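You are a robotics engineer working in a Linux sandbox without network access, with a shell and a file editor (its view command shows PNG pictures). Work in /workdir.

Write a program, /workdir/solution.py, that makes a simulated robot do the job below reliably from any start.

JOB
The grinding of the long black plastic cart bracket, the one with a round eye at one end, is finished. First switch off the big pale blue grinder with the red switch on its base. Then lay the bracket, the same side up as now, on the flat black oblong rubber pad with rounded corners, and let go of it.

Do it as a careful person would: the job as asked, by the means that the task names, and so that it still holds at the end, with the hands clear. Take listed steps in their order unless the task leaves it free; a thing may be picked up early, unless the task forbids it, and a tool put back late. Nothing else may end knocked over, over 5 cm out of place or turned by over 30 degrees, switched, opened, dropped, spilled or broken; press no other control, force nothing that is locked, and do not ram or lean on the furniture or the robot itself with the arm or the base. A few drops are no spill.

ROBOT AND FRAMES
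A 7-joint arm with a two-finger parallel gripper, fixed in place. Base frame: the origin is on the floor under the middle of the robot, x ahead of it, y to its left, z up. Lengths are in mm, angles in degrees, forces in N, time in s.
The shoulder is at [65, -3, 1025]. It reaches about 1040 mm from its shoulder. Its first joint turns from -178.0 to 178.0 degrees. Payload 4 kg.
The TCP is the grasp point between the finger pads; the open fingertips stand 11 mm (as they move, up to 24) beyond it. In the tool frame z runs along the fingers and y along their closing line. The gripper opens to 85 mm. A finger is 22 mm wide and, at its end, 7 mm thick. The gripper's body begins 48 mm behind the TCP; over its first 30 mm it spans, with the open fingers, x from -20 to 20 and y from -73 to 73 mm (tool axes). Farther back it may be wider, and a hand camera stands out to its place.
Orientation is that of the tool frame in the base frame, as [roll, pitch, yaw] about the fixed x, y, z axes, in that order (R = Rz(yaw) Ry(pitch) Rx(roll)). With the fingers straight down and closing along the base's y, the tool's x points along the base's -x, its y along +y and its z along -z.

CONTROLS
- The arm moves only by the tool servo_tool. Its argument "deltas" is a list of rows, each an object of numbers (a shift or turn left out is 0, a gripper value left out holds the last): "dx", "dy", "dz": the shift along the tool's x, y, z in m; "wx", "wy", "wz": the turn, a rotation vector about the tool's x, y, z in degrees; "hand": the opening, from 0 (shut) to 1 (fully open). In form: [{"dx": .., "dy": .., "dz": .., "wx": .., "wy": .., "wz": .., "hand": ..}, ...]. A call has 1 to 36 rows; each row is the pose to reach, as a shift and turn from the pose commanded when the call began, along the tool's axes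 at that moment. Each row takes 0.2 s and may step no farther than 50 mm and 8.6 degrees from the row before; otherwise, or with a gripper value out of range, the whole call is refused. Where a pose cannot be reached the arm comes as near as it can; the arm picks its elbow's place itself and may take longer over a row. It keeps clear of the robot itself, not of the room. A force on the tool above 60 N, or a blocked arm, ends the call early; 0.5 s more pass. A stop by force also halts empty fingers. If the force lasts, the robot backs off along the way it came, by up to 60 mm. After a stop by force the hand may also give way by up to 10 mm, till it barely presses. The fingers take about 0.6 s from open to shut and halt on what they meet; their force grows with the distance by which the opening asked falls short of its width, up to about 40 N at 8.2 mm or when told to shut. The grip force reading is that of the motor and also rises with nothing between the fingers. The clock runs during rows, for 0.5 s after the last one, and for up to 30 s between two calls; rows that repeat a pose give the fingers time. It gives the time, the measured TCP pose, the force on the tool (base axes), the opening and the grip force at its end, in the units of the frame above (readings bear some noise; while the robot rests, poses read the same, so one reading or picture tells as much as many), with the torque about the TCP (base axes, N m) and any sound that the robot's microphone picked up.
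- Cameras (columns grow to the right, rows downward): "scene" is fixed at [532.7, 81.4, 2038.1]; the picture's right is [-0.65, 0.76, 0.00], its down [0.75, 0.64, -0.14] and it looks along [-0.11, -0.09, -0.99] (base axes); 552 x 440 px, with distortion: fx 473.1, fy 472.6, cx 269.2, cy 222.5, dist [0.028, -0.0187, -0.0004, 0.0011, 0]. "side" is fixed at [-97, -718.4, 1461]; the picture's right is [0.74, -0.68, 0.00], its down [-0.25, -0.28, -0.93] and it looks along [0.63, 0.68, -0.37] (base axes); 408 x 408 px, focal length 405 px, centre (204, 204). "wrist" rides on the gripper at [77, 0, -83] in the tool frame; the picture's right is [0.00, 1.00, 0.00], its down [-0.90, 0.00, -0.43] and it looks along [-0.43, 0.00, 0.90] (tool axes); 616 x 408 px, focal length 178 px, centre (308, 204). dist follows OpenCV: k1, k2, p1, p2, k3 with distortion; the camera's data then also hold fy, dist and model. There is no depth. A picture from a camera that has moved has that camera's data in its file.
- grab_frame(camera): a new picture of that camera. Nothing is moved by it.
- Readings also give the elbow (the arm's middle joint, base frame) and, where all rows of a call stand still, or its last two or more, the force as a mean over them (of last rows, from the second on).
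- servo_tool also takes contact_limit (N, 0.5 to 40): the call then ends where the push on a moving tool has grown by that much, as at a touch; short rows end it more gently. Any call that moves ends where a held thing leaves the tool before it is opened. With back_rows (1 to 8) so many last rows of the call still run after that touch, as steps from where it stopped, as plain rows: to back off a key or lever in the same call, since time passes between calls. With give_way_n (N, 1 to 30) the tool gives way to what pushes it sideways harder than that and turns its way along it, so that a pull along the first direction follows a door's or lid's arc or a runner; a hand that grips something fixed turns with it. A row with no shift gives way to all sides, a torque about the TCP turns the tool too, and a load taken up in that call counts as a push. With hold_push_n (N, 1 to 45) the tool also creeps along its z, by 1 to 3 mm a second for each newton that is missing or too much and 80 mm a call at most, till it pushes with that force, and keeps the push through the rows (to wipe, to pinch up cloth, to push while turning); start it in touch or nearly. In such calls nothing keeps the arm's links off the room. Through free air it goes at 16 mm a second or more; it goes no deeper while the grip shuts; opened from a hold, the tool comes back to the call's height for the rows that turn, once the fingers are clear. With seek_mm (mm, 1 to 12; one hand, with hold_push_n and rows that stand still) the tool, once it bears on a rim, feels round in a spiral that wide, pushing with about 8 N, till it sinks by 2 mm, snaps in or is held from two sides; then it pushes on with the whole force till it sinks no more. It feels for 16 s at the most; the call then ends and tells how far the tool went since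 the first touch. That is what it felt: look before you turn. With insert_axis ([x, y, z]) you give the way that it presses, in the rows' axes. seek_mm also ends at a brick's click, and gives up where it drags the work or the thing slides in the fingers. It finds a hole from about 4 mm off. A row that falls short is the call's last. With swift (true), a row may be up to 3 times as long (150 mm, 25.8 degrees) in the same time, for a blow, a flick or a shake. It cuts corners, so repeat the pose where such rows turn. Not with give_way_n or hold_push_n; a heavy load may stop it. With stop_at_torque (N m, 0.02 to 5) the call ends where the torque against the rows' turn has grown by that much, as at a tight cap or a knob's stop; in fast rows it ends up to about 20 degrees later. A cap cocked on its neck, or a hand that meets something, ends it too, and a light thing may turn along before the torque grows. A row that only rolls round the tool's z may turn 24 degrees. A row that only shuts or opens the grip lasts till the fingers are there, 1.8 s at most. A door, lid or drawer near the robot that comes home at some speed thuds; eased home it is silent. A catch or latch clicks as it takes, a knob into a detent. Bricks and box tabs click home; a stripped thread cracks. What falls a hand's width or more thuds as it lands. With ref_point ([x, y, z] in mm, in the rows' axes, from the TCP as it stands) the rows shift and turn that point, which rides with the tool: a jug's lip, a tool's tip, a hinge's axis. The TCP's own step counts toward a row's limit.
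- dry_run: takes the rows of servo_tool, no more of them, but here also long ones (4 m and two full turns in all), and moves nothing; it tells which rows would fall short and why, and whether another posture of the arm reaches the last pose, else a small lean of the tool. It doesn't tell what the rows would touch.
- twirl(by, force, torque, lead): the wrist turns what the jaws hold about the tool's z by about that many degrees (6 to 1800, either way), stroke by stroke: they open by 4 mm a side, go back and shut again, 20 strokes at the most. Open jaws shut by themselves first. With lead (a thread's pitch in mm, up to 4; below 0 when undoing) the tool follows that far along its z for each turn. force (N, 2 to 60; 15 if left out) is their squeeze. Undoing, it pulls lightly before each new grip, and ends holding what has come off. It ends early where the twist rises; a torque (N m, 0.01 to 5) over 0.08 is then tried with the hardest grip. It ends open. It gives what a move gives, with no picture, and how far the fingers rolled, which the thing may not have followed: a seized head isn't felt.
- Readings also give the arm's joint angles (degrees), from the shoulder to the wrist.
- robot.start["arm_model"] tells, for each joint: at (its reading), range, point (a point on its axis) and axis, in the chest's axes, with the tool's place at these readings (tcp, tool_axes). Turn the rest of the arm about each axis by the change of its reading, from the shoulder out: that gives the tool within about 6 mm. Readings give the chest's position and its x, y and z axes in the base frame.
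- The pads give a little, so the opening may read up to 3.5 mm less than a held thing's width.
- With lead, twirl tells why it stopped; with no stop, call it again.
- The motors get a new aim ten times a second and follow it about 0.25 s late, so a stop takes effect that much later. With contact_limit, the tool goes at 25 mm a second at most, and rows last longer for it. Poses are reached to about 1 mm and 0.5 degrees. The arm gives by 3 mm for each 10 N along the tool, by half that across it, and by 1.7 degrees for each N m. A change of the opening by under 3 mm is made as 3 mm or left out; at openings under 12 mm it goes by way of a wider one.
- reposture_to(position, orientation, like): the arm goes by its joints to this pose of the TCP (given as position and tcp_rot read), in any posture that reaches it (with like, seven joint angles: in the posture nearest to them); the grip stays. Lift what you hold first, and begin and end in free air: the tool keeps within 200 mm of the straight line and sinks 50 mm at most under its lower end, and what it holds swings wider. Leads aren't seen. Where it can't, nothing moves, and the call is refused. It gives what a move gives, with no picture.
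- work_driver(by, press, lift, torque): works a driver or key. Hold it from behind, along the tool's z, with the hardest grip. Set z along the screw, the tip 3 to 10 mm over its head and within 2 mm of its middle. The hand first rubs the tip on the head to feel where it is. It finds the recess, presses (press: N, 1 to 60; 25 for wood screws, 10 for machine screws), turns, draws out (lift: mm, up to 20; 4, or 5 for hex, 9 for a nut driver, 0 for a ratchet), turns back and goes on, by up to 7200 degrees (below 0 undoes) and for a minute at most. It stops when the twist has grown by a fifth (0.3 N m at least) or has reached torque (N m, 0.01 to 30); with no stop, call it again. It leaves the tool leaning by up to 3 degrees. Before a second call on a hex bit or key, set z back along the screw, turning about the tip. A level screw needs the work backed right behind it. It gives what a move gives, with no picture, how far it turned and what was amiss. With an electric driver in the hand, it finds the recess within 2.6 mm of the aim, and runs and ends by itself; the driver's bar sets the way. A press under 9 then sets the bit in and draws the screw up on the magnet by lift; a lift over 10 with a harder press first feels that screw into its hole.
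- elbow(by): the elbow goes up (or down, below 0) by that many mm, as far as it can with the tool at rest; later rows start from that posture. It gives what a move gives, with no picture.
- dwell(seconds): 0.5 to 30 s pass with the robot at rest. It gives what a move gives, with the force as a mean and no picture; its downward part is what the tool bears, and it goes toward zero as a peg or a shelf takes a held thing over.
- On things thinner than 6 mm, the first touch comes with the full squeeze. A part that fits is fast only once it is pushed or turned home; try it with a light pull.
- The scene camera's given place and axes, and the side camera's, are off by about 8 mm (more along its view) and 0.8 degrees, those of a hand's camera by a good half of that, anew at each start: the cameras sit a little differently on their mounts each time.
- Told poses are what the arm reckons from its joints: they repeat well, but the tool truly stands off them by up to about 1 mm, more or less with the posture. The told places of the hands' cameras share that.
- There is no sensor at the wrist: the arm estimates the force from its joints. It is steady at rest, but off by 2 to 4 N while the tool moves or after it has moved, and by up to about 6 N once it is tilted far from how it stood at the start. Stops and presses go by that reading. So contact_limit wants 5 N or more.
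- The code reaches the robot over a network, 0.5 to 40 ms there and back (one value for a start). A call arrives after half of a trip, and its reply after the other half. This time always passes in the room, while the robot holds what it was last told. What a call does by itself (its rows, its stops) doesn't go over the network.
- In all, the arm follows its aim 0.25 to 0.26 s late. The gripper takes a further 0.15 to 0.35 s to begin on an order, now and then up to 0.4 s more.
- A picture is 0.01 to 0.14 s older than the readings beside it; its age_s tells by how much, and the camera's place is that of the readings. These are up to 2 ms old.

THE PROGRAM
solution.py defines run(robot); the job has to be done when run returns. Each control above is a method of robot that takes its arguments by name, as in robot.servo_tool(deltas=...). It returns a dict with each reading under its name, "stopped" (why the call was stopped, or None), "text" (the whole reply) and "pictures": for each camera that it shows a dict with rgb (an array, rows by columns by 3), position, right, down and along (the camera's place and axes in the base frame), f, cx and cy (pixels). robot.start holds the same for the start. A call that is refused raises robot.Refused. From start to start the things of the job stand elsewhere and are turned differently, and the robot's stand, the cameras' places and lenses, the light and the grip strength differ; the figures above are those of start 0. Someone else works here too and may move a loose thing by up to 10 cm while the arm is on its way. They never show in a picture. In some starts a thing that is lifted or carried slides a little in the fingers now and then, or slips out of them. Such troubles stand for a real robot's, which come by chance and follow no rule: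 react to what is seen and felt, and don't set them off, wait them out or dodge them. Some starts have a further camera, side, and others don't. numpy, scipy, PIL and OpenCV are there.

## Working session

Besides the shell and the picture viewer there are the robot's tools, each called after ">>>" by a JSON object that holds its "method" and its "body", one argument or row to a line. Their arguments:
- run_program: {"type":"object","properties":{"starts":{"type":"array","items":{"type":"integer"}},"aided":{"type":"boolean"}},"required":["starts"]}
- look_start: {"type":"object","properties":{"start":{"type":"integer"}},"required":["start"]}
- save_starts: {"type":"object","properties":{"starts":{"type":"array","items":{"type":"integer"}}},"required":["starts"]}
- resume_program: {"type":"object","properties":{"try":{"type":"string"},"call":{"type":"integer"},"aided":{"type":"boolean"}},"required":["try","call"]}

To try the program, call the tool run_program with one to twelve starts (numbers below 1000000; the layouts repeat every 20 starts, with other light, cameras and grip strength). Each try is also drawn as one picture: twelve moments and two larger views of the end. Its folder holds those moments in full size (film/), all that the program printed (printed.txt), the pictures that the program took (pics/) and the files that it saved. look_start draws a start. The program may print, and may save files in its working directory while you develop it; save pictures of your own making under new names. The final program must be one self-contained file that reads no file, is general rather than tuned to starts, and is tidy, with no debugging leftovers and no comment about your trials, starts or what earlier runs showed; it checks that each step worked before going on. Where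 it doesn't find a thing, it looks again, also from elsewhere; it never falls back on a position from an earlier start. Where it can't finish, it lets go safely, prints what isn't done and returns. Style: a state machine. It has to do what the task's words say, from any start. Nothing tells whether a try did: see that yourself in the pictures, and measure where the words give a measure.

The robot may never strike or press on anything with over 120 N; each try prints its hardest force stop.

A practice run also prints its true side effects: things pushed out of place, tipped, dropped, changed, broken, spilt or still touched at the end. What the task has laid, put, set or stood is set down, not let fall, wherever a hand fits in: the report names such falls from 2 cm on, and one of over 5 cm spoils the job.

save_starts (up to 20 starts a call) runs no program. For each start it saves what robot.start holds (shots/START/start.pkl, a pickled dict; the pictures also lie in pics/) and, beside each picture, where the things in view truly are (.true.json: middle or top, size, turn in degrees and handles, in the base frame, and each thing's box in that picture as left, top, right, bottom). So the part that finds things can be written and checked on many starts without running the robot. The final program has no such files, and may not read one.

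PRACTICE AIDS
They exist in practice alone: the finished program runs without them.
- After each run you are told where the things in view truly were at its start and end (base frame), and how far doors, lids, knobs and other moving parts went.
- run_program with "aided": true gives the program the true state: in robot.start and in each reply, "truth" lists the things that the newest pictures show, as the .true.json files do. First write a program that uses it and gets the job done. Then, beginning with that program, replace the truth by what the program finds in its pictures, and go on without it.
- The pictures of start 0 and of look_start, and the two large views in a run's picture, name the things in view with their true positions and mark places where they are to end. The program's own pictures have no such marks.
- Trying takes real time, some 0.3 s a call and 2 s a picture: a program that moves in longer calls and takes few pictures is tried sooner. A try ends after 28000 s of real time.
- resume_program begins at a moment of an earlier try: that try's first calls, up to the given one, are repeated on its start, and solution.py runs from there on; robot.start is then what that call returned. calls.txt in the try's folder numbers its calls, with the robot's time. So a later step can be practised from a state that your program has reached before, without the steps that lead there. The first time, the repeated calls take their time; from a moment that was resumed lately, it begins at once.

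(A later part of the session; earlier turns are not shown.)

View /workdir/pics/m_scene0.png

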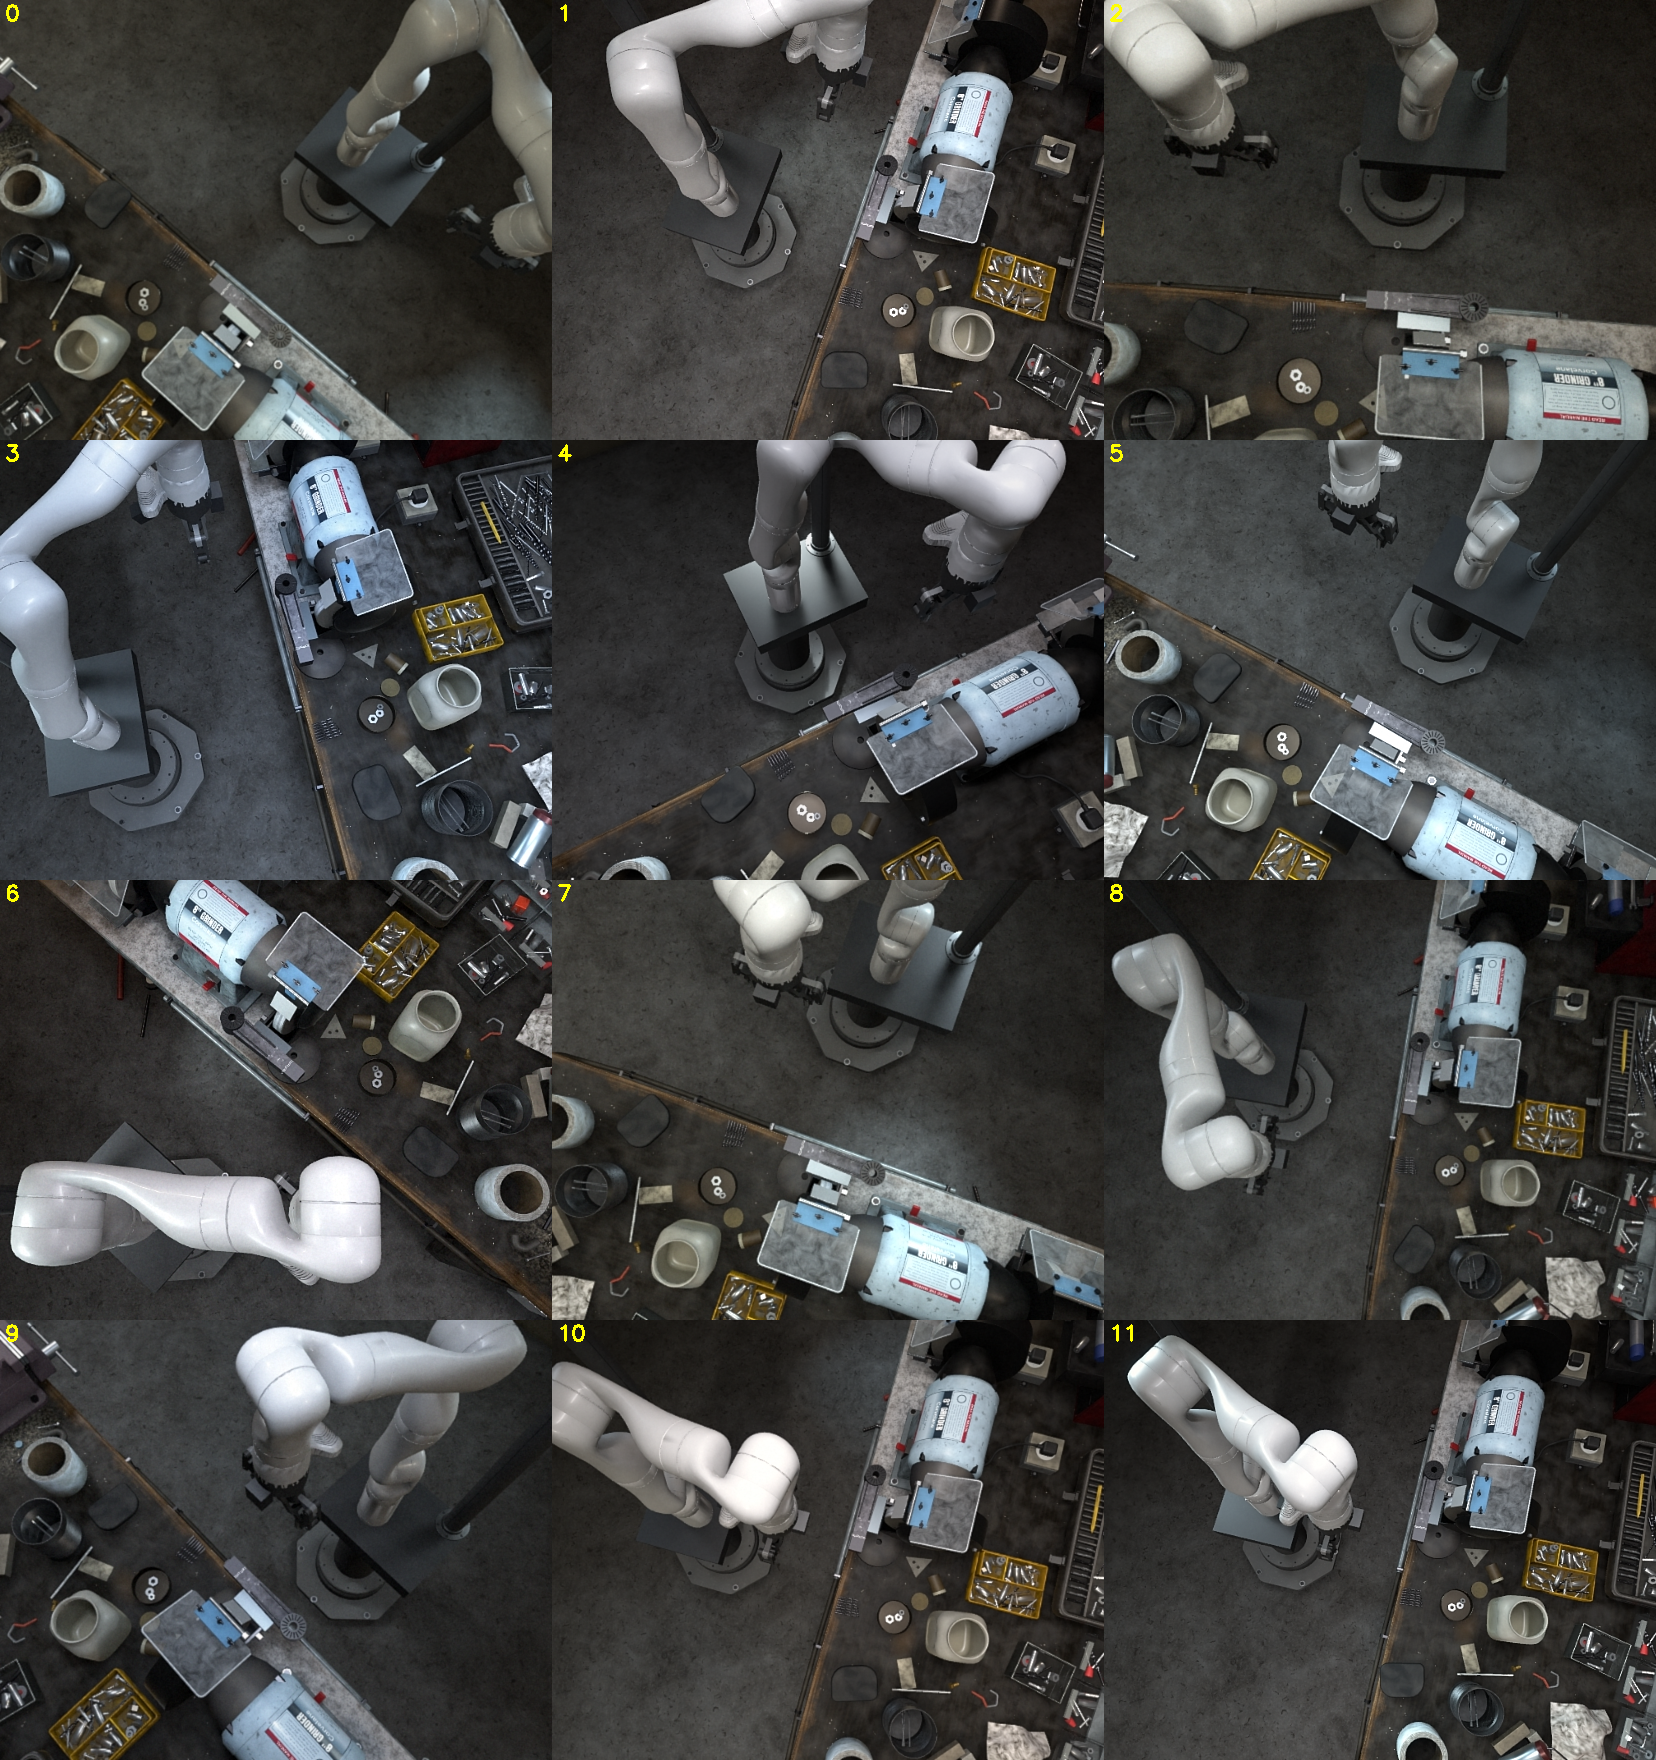

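```bash
cd /workdir; python3 - <<'E'
import pickle, numpy as np, cv2, json
ims=[]
for s in range(20):
    d=pickle.load(open(f'/workdir/shots/{s}/start.pkl','rb'))
    im=d['pictures']['side']['rgb'][:,:,::-1].copy()
    t=json.load(open(f'shots/{s}/pics/000_side.true.json'))
    b=[x for x in t['things'] if x['name'].startswith('cracked')]
    if not b or 'box' not in b[0]: continue
    b=b[0]['box']; cx=(b[0]+b[2])//2; cy=(b[1]+b[3])//2
    c=cv2.getRectSubPix(im,(160,130),(cx,cy+10))
    c=((c/255.)**0.7*255).astype(np.uint8)
    c=cv2.resize(c,None,fx=3.3,fy=3.3,interpolation=cv2.INTER_CUBIC)
    cv2.putText(c,str(s),(5,20),0,0.7,(0,255,255),2); ims.append(c)
print(len(ims))
cv2.imwrite('pics/a.png',np.vstack([np.hstack(ims[i*3:i*3+3]) for i in range(3)]))
E
```

```text
20
```

View /workdir/pics/a.png

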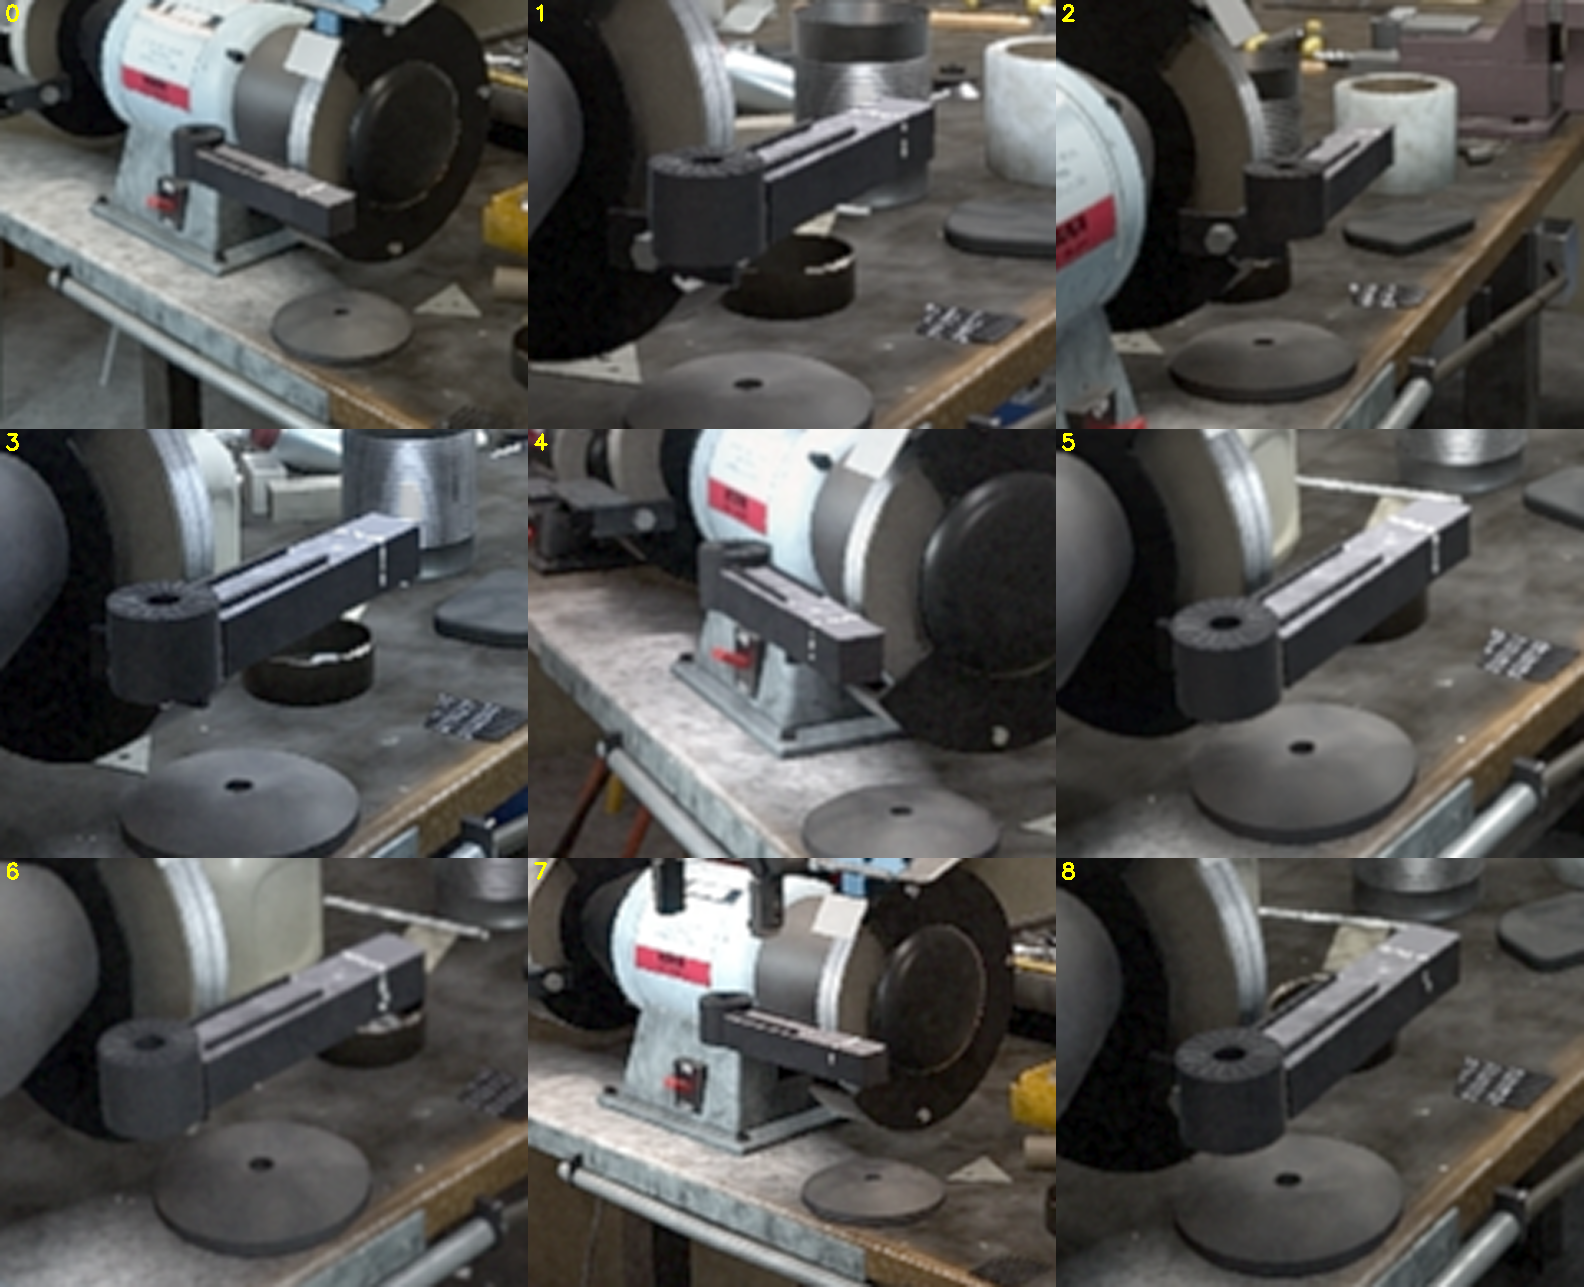

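```bash
cd /workdir; mkdir -p dev; cat > dev/lib.py <<'E'
import numpy as np, cv2, pickle
from scipy.spatial.transform import Rotation as Rot

def frame(z, y):
    z=np.array(z,float); z/=np.linalg.norm(z); y=np.array(y,float); y-=z*(y@z); y/=np.linalg.norm(y)
    return np.column_stack([np.cross(y,z),y,z])
def rz(a): return Rot.from_euler('z',a,degrees=True).as_matrix()
def ry(a): return Rot.from_euler('y',a,degrees=True).as_matrix()
def rx(a): return Rot.from_euler('x',a,degrees=True).as_matrix()
DOWN=frame([0,0,-1],[0,1,0])
class Arm:
    def __init__(s,robot):
        s.r=robot; s.last=robot.start; s.n=0
    @property
    def p(s): return np.array(s.last['position'],float)
    @property
    def R(s): return Rot.from_euler('xyz',s.last['tcp_rot'],degrees=True).as_matrix()
    def rows(s,way,step=40,turn=7.5,hand=None):
        p0,R0=s.p,s.R; p,R=p0,R0; rows=[]
        for q,Q in way:
            q=np.array(q,float); Q=R if Q is None else Q
            v=Rot.from_matrix(R.T@Q).as_rotvec()
            n=int(max(1,np.ceil(np.linalg.norm(q-p)/step),np.ceil(np.degrees(np.linalg.norm(v))/turn)))
            for i in range(1,n+1):
                d=R0.T@(p+(q-p)*i/n-p0)/1000
                w=Rot.from_matrix(R0.T@R@Rot.from_rotvec(v*i/n).as_matrix()).as_rotvec(degrees=True)
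                row=dict(zip(['dx','dy','dz','wx','wy','wz'],map(float,[*d,*w])))
                if hand is not None: row['hand']=hand
                rows.append(row)
            p,R=q,Q
        return rows
    def go(s,q,Q=None,step=40,turn=7.5,hand=None,**k):
        while True:
            rows=s.rows([(q,Q)],step,turn,hand)
            s.last=s.r.servo_tool(deltas=rows[:36],**k)
            s.log()
            if len(rows)<=36 or s.last['stopped']: return s.last
    def hand(s,h):
        s.last=s.r.servo_tool(deltas=[{'hand':h}]*3); s.log(); return s.last
    def log(s):
        l=s.last
        print({k:l.get(k) for k in ['t','position','tcp_rot','wrist_force','moment','gripper_width','grip_force','joint angles','stopped']}, [x for x in l['text'].split('\n') if 'ound' in x], list(l.get('pictures') or {}))
    def snap(s,name,cam='wrist'):
        r=s.r.grab_frame(camera=cam); pic=r['pictures'][cam]
        pickle.dump(dict(pic=pic,p=s.p,R=s.R,truth=r.get('truth'),w=s.last['gripper_width']),open(f'{name}.pkl','wb'))
        return pic
def true(r,name):
    return [t for t in r['truth'] if t['name']==name][0]
E
cat > dev/ex1.py <<'E'
def run(robot):
    a=Arm(robot)
    print(robot.start['truth'][:2])
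    sw=np.array(true(robot.start,'big grinder switch')['centre']); br=np.array(true(robot.start,'cracked cart bracket')['centre']); pad=np.array(true(robot.start,'rubber pad')['centre'])
    a.go(sw+[-230,0,200],DOWN); print(a.last['text']); a.snap('v0')
    a.go(sw+[-150,0,110],ry(-30)@DOWN); a.snap('v1')
    a.go(sw+[-80,0,50],ry(-30)@DOWN); a.snap('v2')
    a.go(sw+[-80,0,50],ry(-30)@DOWN,hand=0);a.hand(0); a.snap('v3')
    a.go(sw+[-110,50,50],ry(-30)@DOWN,hand=1); a.snap('v4')
    a.go(sw+[-230,0,200],DOWN)
    a.go(br+[-130,0,130],DOWN); a.snap('v5')
    a.go(br+[-40,0,120],DOWN); a.snap('v6')
    a.go(br+[-90,0,40],ry(-30)@DOWN); a.snap('v7')
    a.go(br+[-40,0,160],DOWN);
    a.go(br+[-20,-40,160],rz(90)@DOWN); a.snap('v8')
    a.go(br+[-10,-80,100],rz(90)@DOWN); a.snap('v9')
    a.go(br+[-10,-150,60],rx(30)@rz(90)@DOWN); a.snap('v10')
    a.go(br+[-10,-150,160],DOWN);
    a.go(pad+[-30,0,250],DOWN); a.snap('v11')
    a.go(pad+[0,0,140],DOWN); a.snap('v12')
E
cat dev/lib.py dev/ex1.py > solution.py
```

```text
(no output)
```

>>> {"method": "run_program", "body": {
  "starts": [0],
  "aided": true
}}

```text
start 0: the program ran to its end; ended at 27 s after 30 calls; force stops 0; side effects: none; picture: runs/002_start0/film.png
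truly, at the start (base frame, mm): big grinder switch middle [623.0, 275.0, 952.0], turned to 25.0 degrees (shut -25.0, open 25.0); cracked cart bracket middle [575.0, 71.0, 1053.0], turned -90.0 degrees; rubber pad middle [611.0, -372.0, 908.0], turned -86.0 degrees; big grinder left eye shield middle [613.0, 520.0, 1145.0], turned to -48.0 degrees (shut -48.0, open 160.0)
truly, at the end (base frame, mm): big grinder switch middle [623.0, 275.0, 952.0], turned to 25.0 degrees (shut -25.0, open 25.0); cracked cart bracket middle [575.0, 71.0, 1053.0], turned -90.0 degrees; rubber pad middle [611.0, -372.0, 908.0], turned -86.0 degrees; big grinder right eye shield middle [711.0, 70.0, 1199.0], turned to 160.0 degrees (shut -48.0, open 160.0); drill bit middle [600.0, -137.0, 902.0], turned 6.0 degrees; drill bit middle [601.0, -144.0, 902.0], turned 6.0 degrees; drill bit middle [598.0, -131.0, 902.0], turned 6.0 degrees; drill bit middle [602.0, -150.0, 902.0], turned 6.0 degrees; drill bit middle [603.0, -157.0, 902.0], turned 6.0 degrees; drill bit middle [604.0, -164.0, 902.0], turned 6.0 degrees; drill bit middle [606.0, -170.0, 902.0], turned 6.0 degrees; coarse grinding wheel middle [720.0, 70.0, 1062.0], turned to 685316.6 degrees (shut 0.0, open 360.0); hex nut middle [711.0, -152.0, 909.0], turned 17.0 degrees; shallow tin middle [720.0, -144.0, 915.0], turned -90.0 degrees; hex nut middle [736.0, -129.0, 909.0], turned -165.0 degrees; washer middle [732.0, -141.0, 905.0], turned -149.0 degrees
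truly, parts that move: big grinder switch turns from -25 (shut) to 25 (open) degrees: 25 at the start, 25 to 25 on the way, 25 at the end; big grinder left eye shield turns from -48 (shut) to 160 (open) degrees: -48 at the start, -48 to -48 on the way, -48 at the end; big grinder right eye shield turns from -48 (shut) to 160 (open) degrees: 160 at the start, 160 to 160 on the way, 160 at the end; coarse grinding wheel turns from 0 (shut) to 360 (open) degrees: 168133 at the start, 168133 to 685317 on the way, 685317 at the end; fine grinding wheel turns from 0 (shut) to 360 (open) degrees: 168133 at the start, 168133 to 367461 on the way, 367461 at the end; small grinding wheel turns from 0 (shut) to 360 (open) degrees: 0 at the start, 0 to 0 on the way, 0 at the end; small grinder right eye shield turns from -48 (shut) to 160 (open) degrees: 160 at the start, 160 to 160 on the way, 160 at the end
 100.2, 172.4], 'stopped': None} [] []
{'t': 15.5, 'position': [534.8, 70.0, 1172.2], 'tcp_rot': [-179.9, -0.2, 179.6], 'wrist_force': [-0.8, 1.0, 1.3], 'moment': [-0.27, -0.07, 0.04], 'gripper_width': 84.6, 'grip_force': 0.1, 'joint angles': [15.9, 24.7, 14.8, 51.9, -6.2, 104.2, 175.7], 'stopped': None} [] []
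{'t': 17.9, 'position': [485.8, 70.3, 1093.2], 'tcp_rot': [179.9, 30.1, 179.9], 'wrist_force': [1.0, 1.2, 0.8], 'moment': [0.03, 0.13, -0.17], 'gripper_width': 84.6, 'grip_force': 0.2, 'joint angles': [25.0, -3.5, 10.0, 109.0, 11.1, 45.7, 159.4], 'stopped': None} [] []
{'t': 19.8, 'position': [535.3, 71.6, 1213.2], 'tcp_rot': [179.8, 0.2, -179.8], 'wrist_force': [-0.9, 1.1, 0.1], 'moment': [-0.1, -0.2, -0.07], 'gripper_width': 84.6, 'grip_force': 0.0, 'joint angles': [12.4, 26.7, 9.6, 40.5, -4.9, 112.8, 174.5], 'stopped': None} [] []
{'t': 21.8, 'position': [538.2, 62.1, 1211.8], 'tcp_rot': [179.9, 0.5, -158.6], 'wrist_force': [-1.2, 0.6, 1.3], 'moment': [0.05, -0.1, -0.25], 'gripper_width': 84.6, 'grip_force': 0.1, 'joint angles': [-13.8, 35.5, -64.0, 39.3, 36.2, 117.5, 175.2], 'stopped': None} [] []
{'t': 22.5, 'position': [538.6, 60.4, 1208.9], 'tcp_rot': [-180.0, 0.6, -156.9], 'wrist_force': [-0.9, 0.8, 1.0], 'moment': [-0.22, -0.03, -0.08], 'gripper_width': 84.6, 'grip_force': 0.1, 'joint angles': [-15.3, 36.4, -68.2, 40.3, 38.7, 117.5, 175.5], 'stopped': None} [] []
{'t': 23.7, 'position': [540.8, 40.2, 1193.1], 'tcp_rot': [178.1, 4.9, -147.3], 'wrist_force': [-0.4, 1.3, 0.1], 'moment': [-0.14, 0.07, -0.23], 'gripper_width': 84.6, 'grip_force': 0.1, 'joint angles': [-26.6, 44.7, -98.0, 49.5, 53.9, 117.4, 175.4], 'stopped': None} [] []
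{'t': 25.2, 'position': [559.6, -54.1, 1207.2], 'tcp_rot': [179.3, 1.4, -173.8], 'wrist_force': [-0.8, 1.0, 0.7], 'moment': [-0.14, -0.09, -0.25], 'gripper_width': 84.6, 'grip_force': 0.0, 'joint angles': [-25.2, 37.6, -62.5, 35.5, 37.4, 117.3, 175.1], 'stopped': None} [] []
{'t': 25.9, 'position': [560.0, -77.3, 1202.2], 'tcp_rot': [179.2, 1.5, -174.3], 'wrist_force': [-0.1, 1.9, 2.1], 'moment': [-0.28, 0.05, -0.17], 'gripper_width': 84.6, 'grip_force': 0.0, 'joint angles': [-28.7, 39.2, -67.8, 36.0, 41.3, 117.6, 175.6], 'stopped': None} [] []
{'t': 27.2, 'position': [570.6, -142.6, 1166.3], 'tcp_rot': [179.5, 1.6, -175.6], 'wrist_force': [-0.7, 1.2, 0.7], 'moment': [-0.12, 0.03, 0.0], 'gripper_width': 84.6, 'grip_force': 0.1, 'joint angles': [-37.1, 46.7, -84.1, 39.0, 55.4, 117.5, 175.6], 'stopped': None} [] []
```

```bash
cd /workdir; ls runs/002_start0 runs/002_start0/pics; head -c 2500 runs/002_start0/printed.txt; cat > dev/mont.py <<'E'
import sys,pickle,cv2,numpy as np
def mont(files,out,cols=2,sc=1.0,g=0.7):
    ims=[]
    for f in files:
        im=pickle.load(open(f,'rb'))['pic']['rgb'][:,:,::-1] if f.endswith('pkl') else cv2.imread(f)
        im=((im/255.)**g*255).astype(np.uint8)
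        im=cv2.resize(im,(int(616*sc),int(408*sc)),interpolation=cv2.INTER_CUBIC)
        cv2.putText(im,f.split('/')[-1],(5,20),0,0.6,(0,255,255),2); ims.append(im)
    while len(ims)%cols: ims.append(ims[0]*0)
    cv2.imwrite(out,np.vstack([np.hstack(ims[i:i+cols]) for i in range(0,len(ims),cols)]))
if __name__=='__main__':
    mont(sys.argv[4:],sys.argv[1],int(sys.argv[2]),float(sys.argv[3]))
E
python3 dev/mont.py pics/a.png 2 1.3 runs/002_start0/v{0,1,2,3,5,6,7,4}.pkl
```

```text
runs/002_start0:
calls.txt
film
film.png
pics
printed.txt
solution.py
v0.pkl
v1.pkl
v10.pkl
v11.pkl
v12.pkl
v2.pkl
v3.pkl
v4.pkl
v5.pkl
v6.pkl
v7.pkl
v8.pkl
v9.pkl

runs/002_start0/pics:
000_scene.json
000_scene.png
000_side.json
000_side.png
000_wrist.json
000_wrist.png
002_wrist.json
002_wrist.png
004_wrist.json
004_wrist.png
007_wrist.json
007_wrist.png
010_wrist.json
010_wrist.png
012_wrist.json
012_wrist.png
016_wrist.json
016_wrist.png
018_wrist.json
018_wrist.png
021_wrist.json
021_wrist.png
024_wrist.json
024_wrist.png
026_wrist.json
026_wrist.png
029_wrist.json
029_wrist.png
032_wrist.json
032_wrist.png
034_wrist.json
034_wrist.png
[{'name': 'big grinder switch', 'centre': [623.0, 275.0, 952.0], 'handles': [[617.0, 275.0, 955.0]], 'moves': 'turns', 'axis': [0.0, 1.0, 0.0], 'pivot': [634.0, 275.0, 947.0], 'now': 25.0, 'shut_open': [-25.0, 25.0]}, {'name': 'cracked cart bracket', 'centre': [575.0, 71.0, 1053.0], 'size': [202.0, 48.0, 38.0], 'yaw': -90.0, 'tilt': 0, 'foot_top_z': [1034.0, 1072.0]}]
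{'t': 2.3, 'position': [392.6, 275.7, 1152.5], 'tcp_rot': [180.0, 0.0, -180.0], 'wrist_force': [-0.3, -0.2, 0.1], 'moment': [0.14, 0.07, -0.07], 'gripper_width': 85.0, 'grip_force': 0.0, 'joint angles': [43.9, 16.3, 6.6, 67.6, -1.9, 96.1, 142.2], 'stopped': None} [] []
t: 2.3
position: [392.6, 275.7, 1152.5]
tcp_rot: [180.0, 0.0, -180.0]
wrist_force: [-0.3, -0.2, 0.1]
moment: [0.14, 0.07, -0.07]
gripper_width: 85.0
grip_force: 0.0
joint angles: [43.9, 16.3, 6.6, 67.6, -1.9, 96.1, 142.2]
elbow: [150.0, 79.0, 1428.1]
joints allow a turn about the tool's z of: [360.0, -30.0]
chest position: [-0.3, 0.1, 1024.7]
chest axes: [[1.0, 0.0, 0.0], [0.0, 1.0, 0.0], [0.0, 0.0, 1.0]]
{'t': 4.4, 'position': [473.6, 274.3, 1061.4], 'tcp_rot': [-179.8, 29.9, -179.9], 'wrist_force': [-1.4, 1.4, -1.0], 'moment': [0.06, -0.25, -0.2], 'gripper_width': 85.0, 'grip_force': 0.1, 'joint angles': [52.7, 11.2, 7.5, 98.9, 25.4, 51.2, 121.6], 'stopped': None} [] []
{'t': 6.3, 'position': [542.7, 276.2, 1002.5], 'tcp_rot': [-180.0, 30.2, 179.9], 'wrist_force': [-0.9, 0.9, 0.3], 'moment': [0.01, -0.04, -0.21], 'gripper_width': 85.0, 'grip_force': 0.0, 'joint angles': [48.1, 20.9, 11.1, 97.3, 22.6, 40.2, 126.8], 'stopped': None} [] []
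{'t': 7.6, 'position': [542.7, 274.5, 1002.3], 'tcp_rot': [179.7, 30.1, 179.8], 'wrist_force': [-0.2, 0.5, -0.3], 'moment': [0.09, -0.08, -0.37], 'gripper_width': 0.0, 'grip_force': 32.5, 'joint angles': [47.7, 20.8, 10.9, 97.6, 22.4, 39.9, 127.1], 'stopped': None} [] []
{'t': 8.7, 'position': [542.7, 274.5, 1002.1], 'tcp_rot': [179.7, 30.1, 179.8], 'wrist_force': [-0.2, 0.5, -0.3], 'moment': [0.1, -0.07, -0.36], 'gripper_width': 0.0, 'grip_force': 31.8, 'joint angles': [47.7, 20.8, 10.9, 97.6, 22.4, 39.9, 127.1], 'stopped': None} [] []
{'t': 10.4, 'position': [513.6, 324.5, 1001.8], 'tcp_rot': [-179.9, 29.9, -179.8], 'wrist_force': [-0.8, 1.0, -0.4], 'moment': [0.03, -0.14, -0.27], 'gripper_width': 84.6, 'grip_force': 0.1, 'joint angles': [54.4, 22.6, 10.3, 94.7, 24.7, 44.2, 119.5], 'stopped': None} [] []
{'t': 11.9, 'position': [393.4, 274.3, 1152.0], 'tcp_rot': [179.8, -0.1, -179.9], 'wrist
```

View /workdir/pics/a.png

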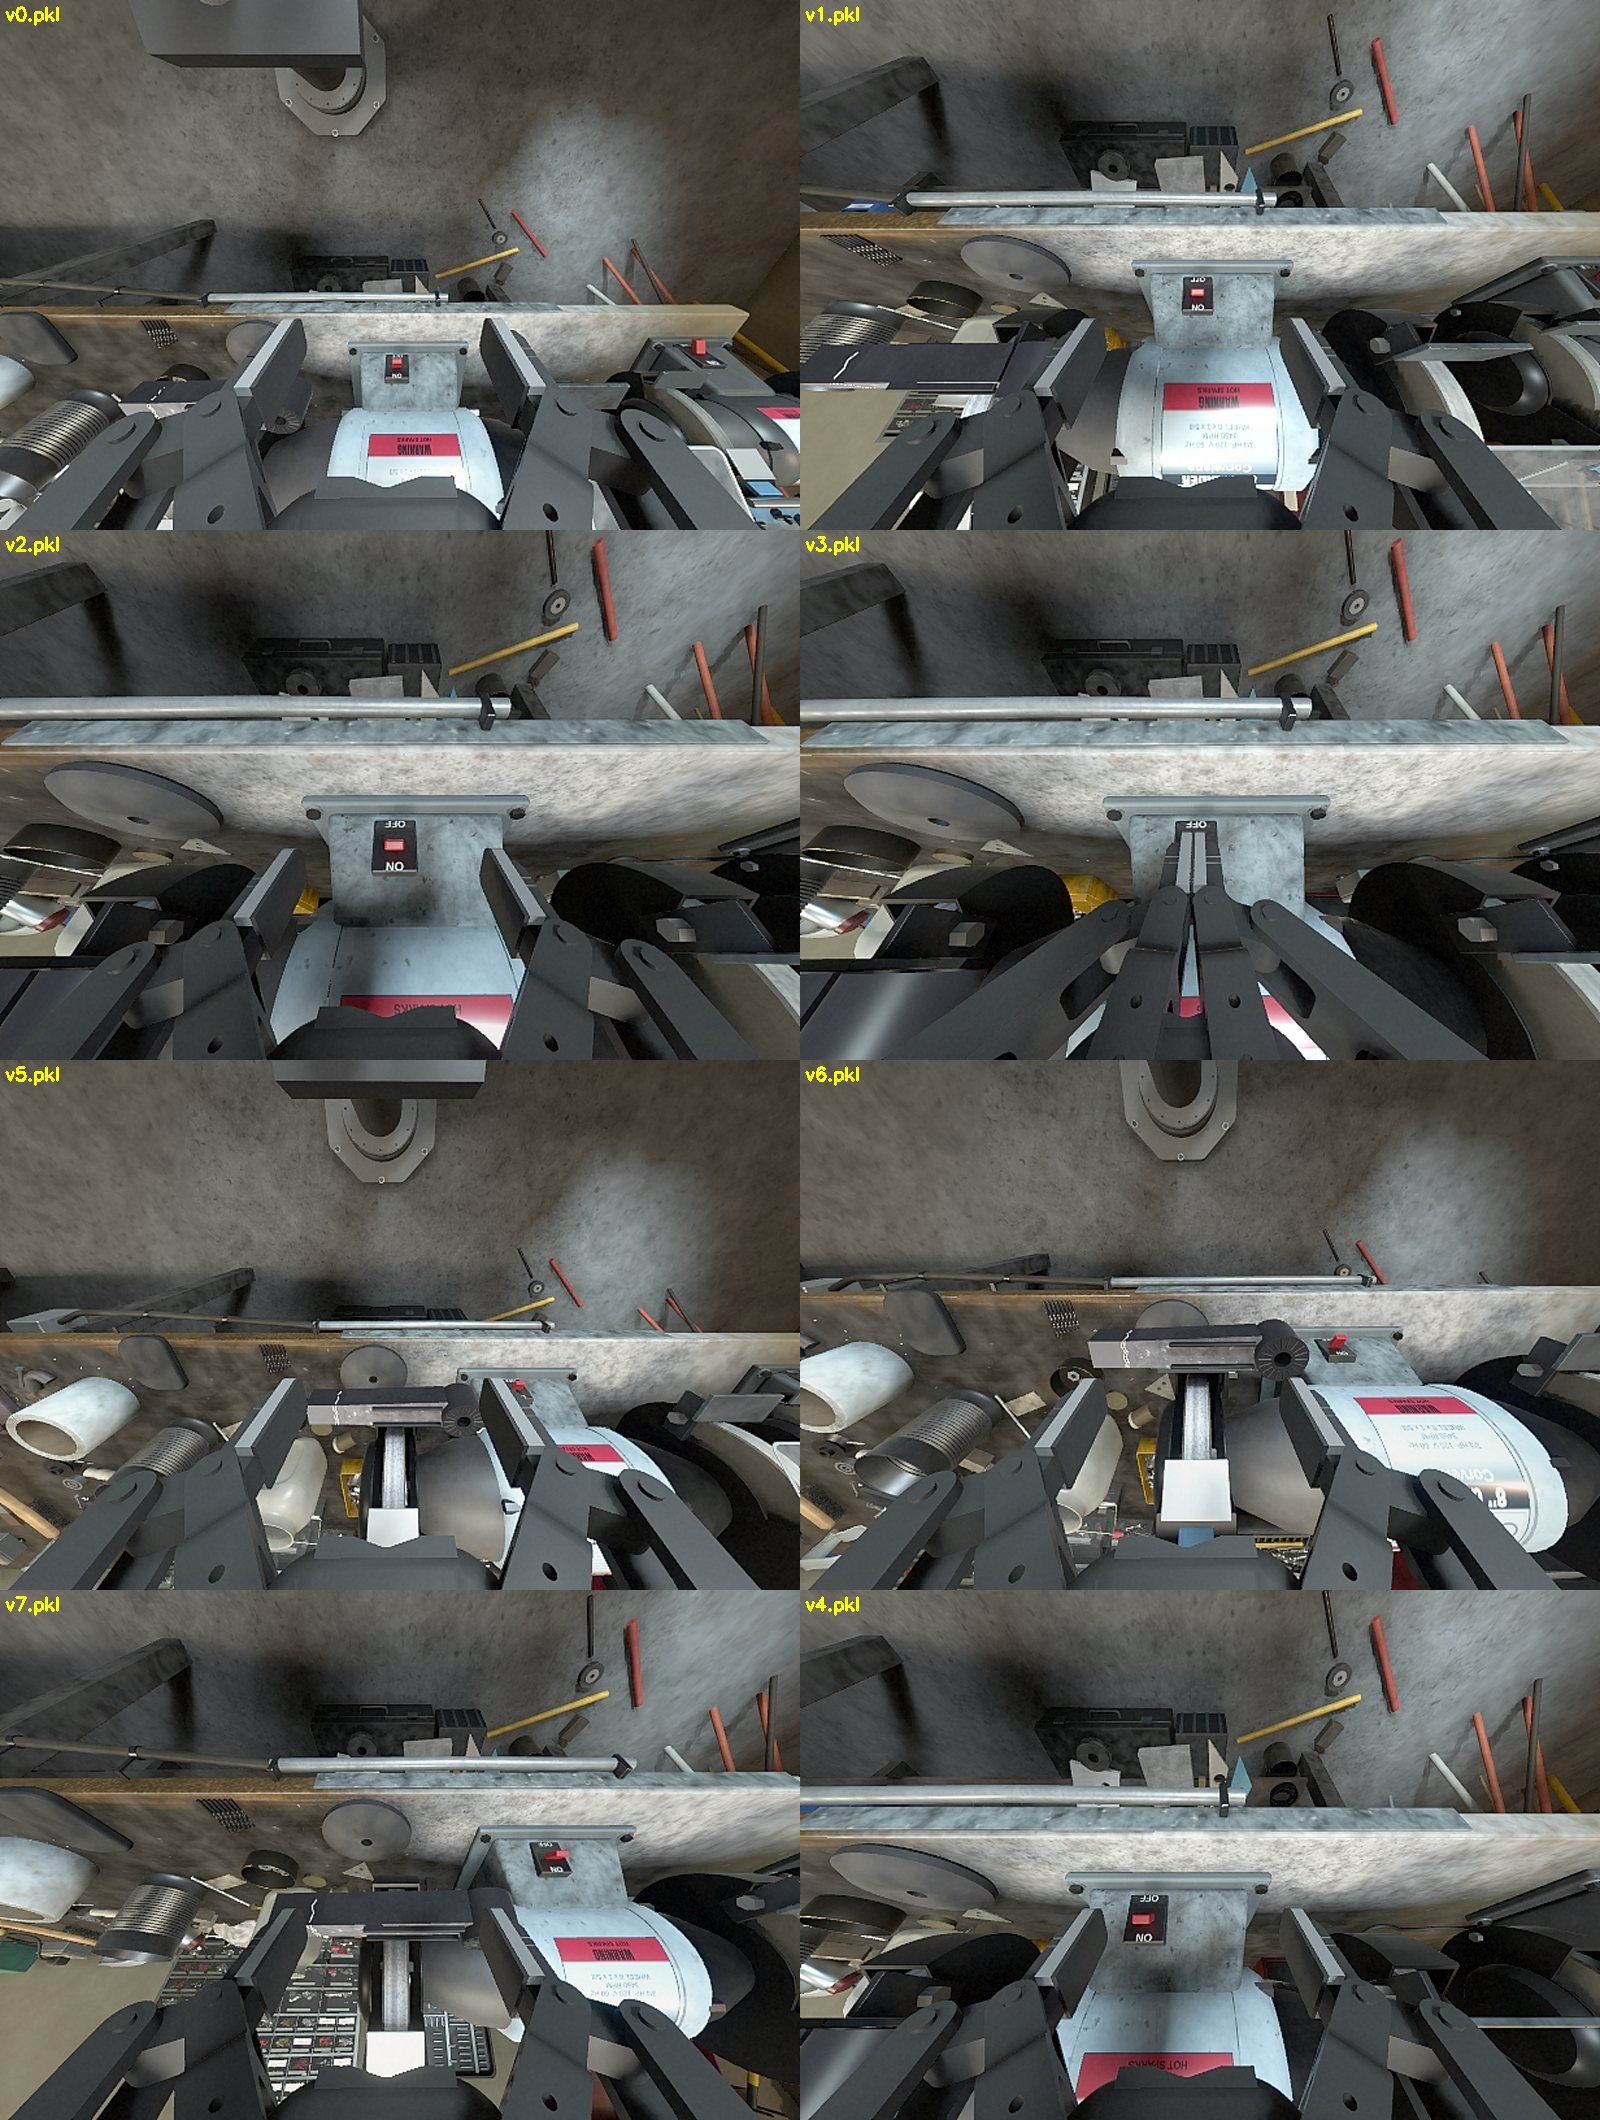

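```bash
cd /workdir; python3 - <<'E'
import pickle, numpy as np, cv2
from scipy.spatial.transform import Rotation as Rot
ims=[];st=[]
for s in range(20):
    d=pickle.load(open(f'/workdir/shots/{s}/start.pkl','rb'))
    p=d['pictures']['wrist']; R=Rot.from_euler('xyz',d['tcp_rot'],degrees=True).as_matrix()
    print(s,np.round(R.T@(p['position']-d['position']),1),np.round(R.T@p['along'],4),np.round(R.T@p['right'],4),p['f'],p['cx'],p['cy'],p['age_s'])
    im=p['rgb'][230:408,120:500,::-1]
    im=((im/255.)**0.6*255).astype(np.uint8).copy()
    cv2.line(im,(188,0),(188,177),(0,255,0),1)
    cv2.putText(im,str(s),(5,20),0,0.7,(0,255,255),2); ims.append(im)
cv2.imwrite('pics/a.png',np.vstack([np.hstack(ims[i*4:i*4+4]) for i in range(5)]))
E
```

```text
0 [ 77.4   1.6 -84. ] [-0.4292  0.0012  0.9033] [ 4.0e-04  1.0e+00 -1.1e-03] 177.5 308.0 204.0 0.015
1 [ 78.2   0.4 -83.9] [-4.306e-01  9.000e-04  9.026e-01] [-0.0011  1.     -0.0015] 177.5 308.0 204.0 0.046
2 [ 76.    1.6 -84. ] [-0.4301 -0.0015  0.9027] [-7.0e-04  1.0e+00  1.3e-03] 177.5 308.0 204.0 0.039
3 [ 77.8  -1.  -83.8] [-4.312e-01 -6.000e-04  9.023e-01] [-2.3e-03  1.0e+00 -4.0e-04] 177.5 308.0 204.0 0.093
4 [ 77.3   1.2 -83.9] [-0.4301  0.0015  0.9029] [ 6.0e-04  1.0e+00 -1.3e-03] 177.5 308.0 204.0 0.091
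5 [ 75.9   0.7 -83.9] [-0.4315 -0.0022  0.9021] [-2.0e-04  1.0e+00  2.3e-03] 177.5 308.0 204.0 0.021
6 [ 76.7  -1.7 -84.4] [-0.4305 -0.0011  0.9026] [8.0e-04 1.0e+00 1.5e-03] 177.5 308.0 204.0 0.04
7 [ 78.2   1.1 -84. ] [-4.306e-01 -4.000e-04  9.025e-01] [-6.e-04  1.e+00  1.e-04] 177.5 308.0 204.0 0.025
8 [ 76.    0.7 -83.7] [-4.305e-01 -9.000e-04  9.027e-01] [0.001  1.     0.0015] 177.5 308.0 204.0 0.042
9 [ 76.4  -1.4 -84.2] [-4.309e-01 -9.000e-04  9.023e-01] [1.e-04 1.e+00 1.e-03] 177.5 308.0 204.0 0.046
10 [ 77.9   1.8 -84.2] [-0.4295  0.0011  0.903 ] [ 1.4e-03  1.0e+00 -8.0e-04] 177.5 308.0 204.0 0.107
11 [ 75.8  -0.7 -83.7] [-4.297e-01 -8.000e-04  9.029e-01] [-1.e-03  1.e+00  5.e-04] 177.5 308.0 204.0 0.086
12 [ 75.8   0.9 -83.7] [-0.4307  0.0013  0.9025] [ 2.0e-04  1.0e+00 -1.2e-03] 177.5 308.0 204.0 0.045
13 [ 77.9  -1.4 -84.3] [-4.314e-01 -1.000e-04  9.022e-01] [2.e-04 1.e+00 2.e-04] 177.5 308.0 204.0 0.04
14 [ 78.4  -0.6 -84.3] [-0.4289  0.0018  0.9034] [ 0.0021  1.     -0.001 ] 177.5 308.0 204.0 0.029
15 [ 76.   -0.8 -83.8] [-4.303e-01  6.000e-04  9.027e-01] [ 4.e-04  1.e+00 -5.e-04] 177.5 308.0 204.0 0.039
16 [ 76.5   0.8 -83.8] [-4.293e-01  5.000e-04  9.032e-01] [ 1.e-04  1.e+00 -5.e-04] 177.5 308.0 204.0 0.022
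17 [ 76.8   1.6 -84.1] [-0.4304 -0.0018  0.9027] [-0.0011  1.      0.0014] 177.5 308.0 204.0 0.032
18 [ 78.7  -0.5 -84.3] [-0.4306  0.0016  0.9026] [ 1.8e-03  1.0e+00 -8.0e-04] 177.5 308.0 204.0 0.026
19 [ 77.5  -1.  -83.6] [-4.303e-01 -7.000e-04  9.027e-01] [2.e-04 1.e+00 8.e-04] 177.5 308.0 204.0 0.042
```

View /workdir/pics/a.png

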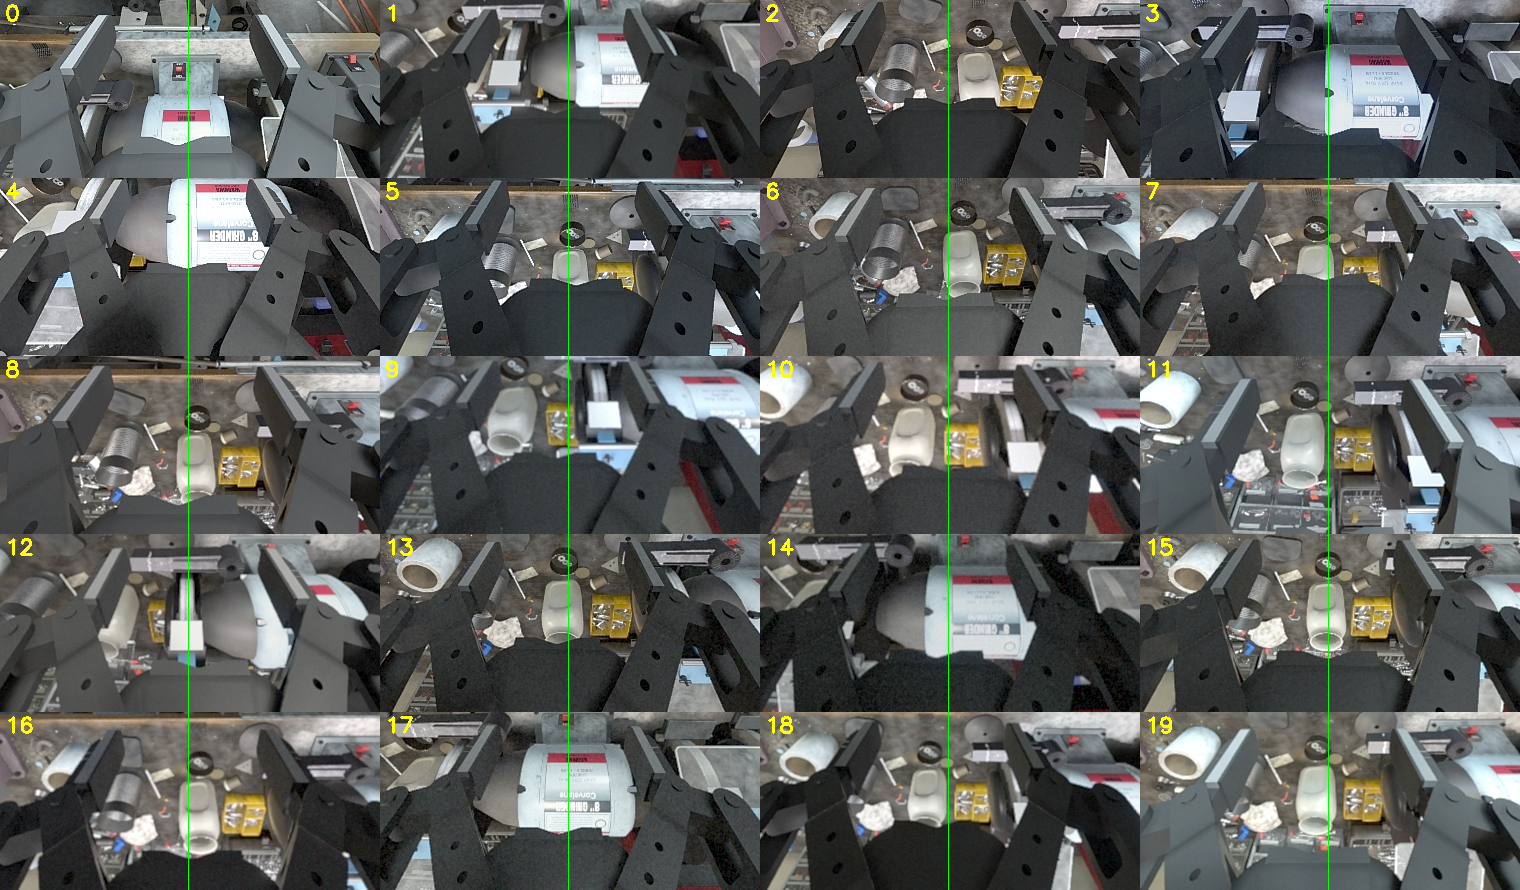

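```bash
cd /workdir; cat >> dev/lib.py <<'E'
CAM=np.array([77,0,-84.])
def at_cam(a,c,R,**k): return a.go(np.array(c)-R@CAM,R,**k)
def unwind(a):
    j=a.last['joint angles'][6]
    p=a.p; q=p.copy(); r=np.hypot(p[0],p[1]); q[0]=min(p[0],320); q[2]=max(p[2],1230)
    a.go(q)
    tot=270 if j<0 else -90
    n=int(abs(tot)/22.5)
    a.last=a.r.servo_tool(deltas=[{'wz':-tot*(i+1)/n} for i in range(n)]); a.log()
E
cat > dev/ex2.py <<'E'
def run(robot):
    a=Arm(robot)
    sw=np.array(true(robot.start,'big grinder switch')['centre']); br=np.array(true(robot.start,'cracked cart bracket')['centre']); pad=np.array(true(robot.start,'rubber pad')['centre'])
    unwind(a)
    G=rz(-90)@DOWN
    a.go([320,200,1230],G)
    at_cam(a,[220,200,1200],ry(-38)@DOWN); a.snap('s0')
    at_cam(a,[220,300,1200],ry(-38)@DOWN); a.snap('s1')
    c=sw+[-230,0,130]
    at_cam(a,c,ry(-38)@DOWN); a.snap('c0')
    at_cam(a,c+[0,50,0],ry(-38)@DOWN); a.snap('c1')
    at_cam(a,c+[0,0,40],ry(-10)@DOWN); a.snap('c2')
    R=ry(-38)@DOWN; al=R@np.array([-.43,0,.903])
    at_cam(a,c,Rot.from_rotvec(al*np.radians(45)).as_matrix()@R); a.snap('c3')
    at_cam(a,c,Rot.from_rotvec(al*np.radians(90)).as_matrix()@R); a.snap('c4')
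    at_cam(a,c,rz(-35)@R); a.snap('c5')
    at_cam(a,sw+[-170,-40,80],R); a.snap('w0')
    at_cam(a,sw+[-170,60,80],R); a.snap('w1')
    at_cam(a,sw+[-170,0,130],ry(-10)@DOWN); a.snap('w2')
    a.go(sw+[-200,0,220],rz(-45)@DOWN)
    a.go(br+[-60,0,120],G); a.snap('b0')
    a.go(br+[-30,-50,110],G); a.snap('b1')
    a.go(br+[-10,-110,100],G); a.snap('b2')
    a.go(br+[-80,-80,100],G); a.snap('b3')
    a.go(br+[-90,-60,60],rz(-40)@ry(-15)@DOWN); a.snap('b4')
    a.go(br+[-120,0,-10],rz(-15)@ry(-50)@DOWN); a.snap('b5')
    a.go(br+[-100,-100,100],G)
    a.go(sw+[0,-450,160],G); a.snap('p0')
    a.go(sw+[0,-550,160],G); a.snap('p1')
    a.go(sw+[-50,-650,160],G); a.snap('p2')
    a.go(sw+[50,-650,160],G); a.snap('p3')
    a.go(pad+[0,-20,130],G); a.snap('p4')
    a.snap('scene','scene')
E
cat dev/lib.py dev/ex2.py > solution.py
```

```text
(no output)
```

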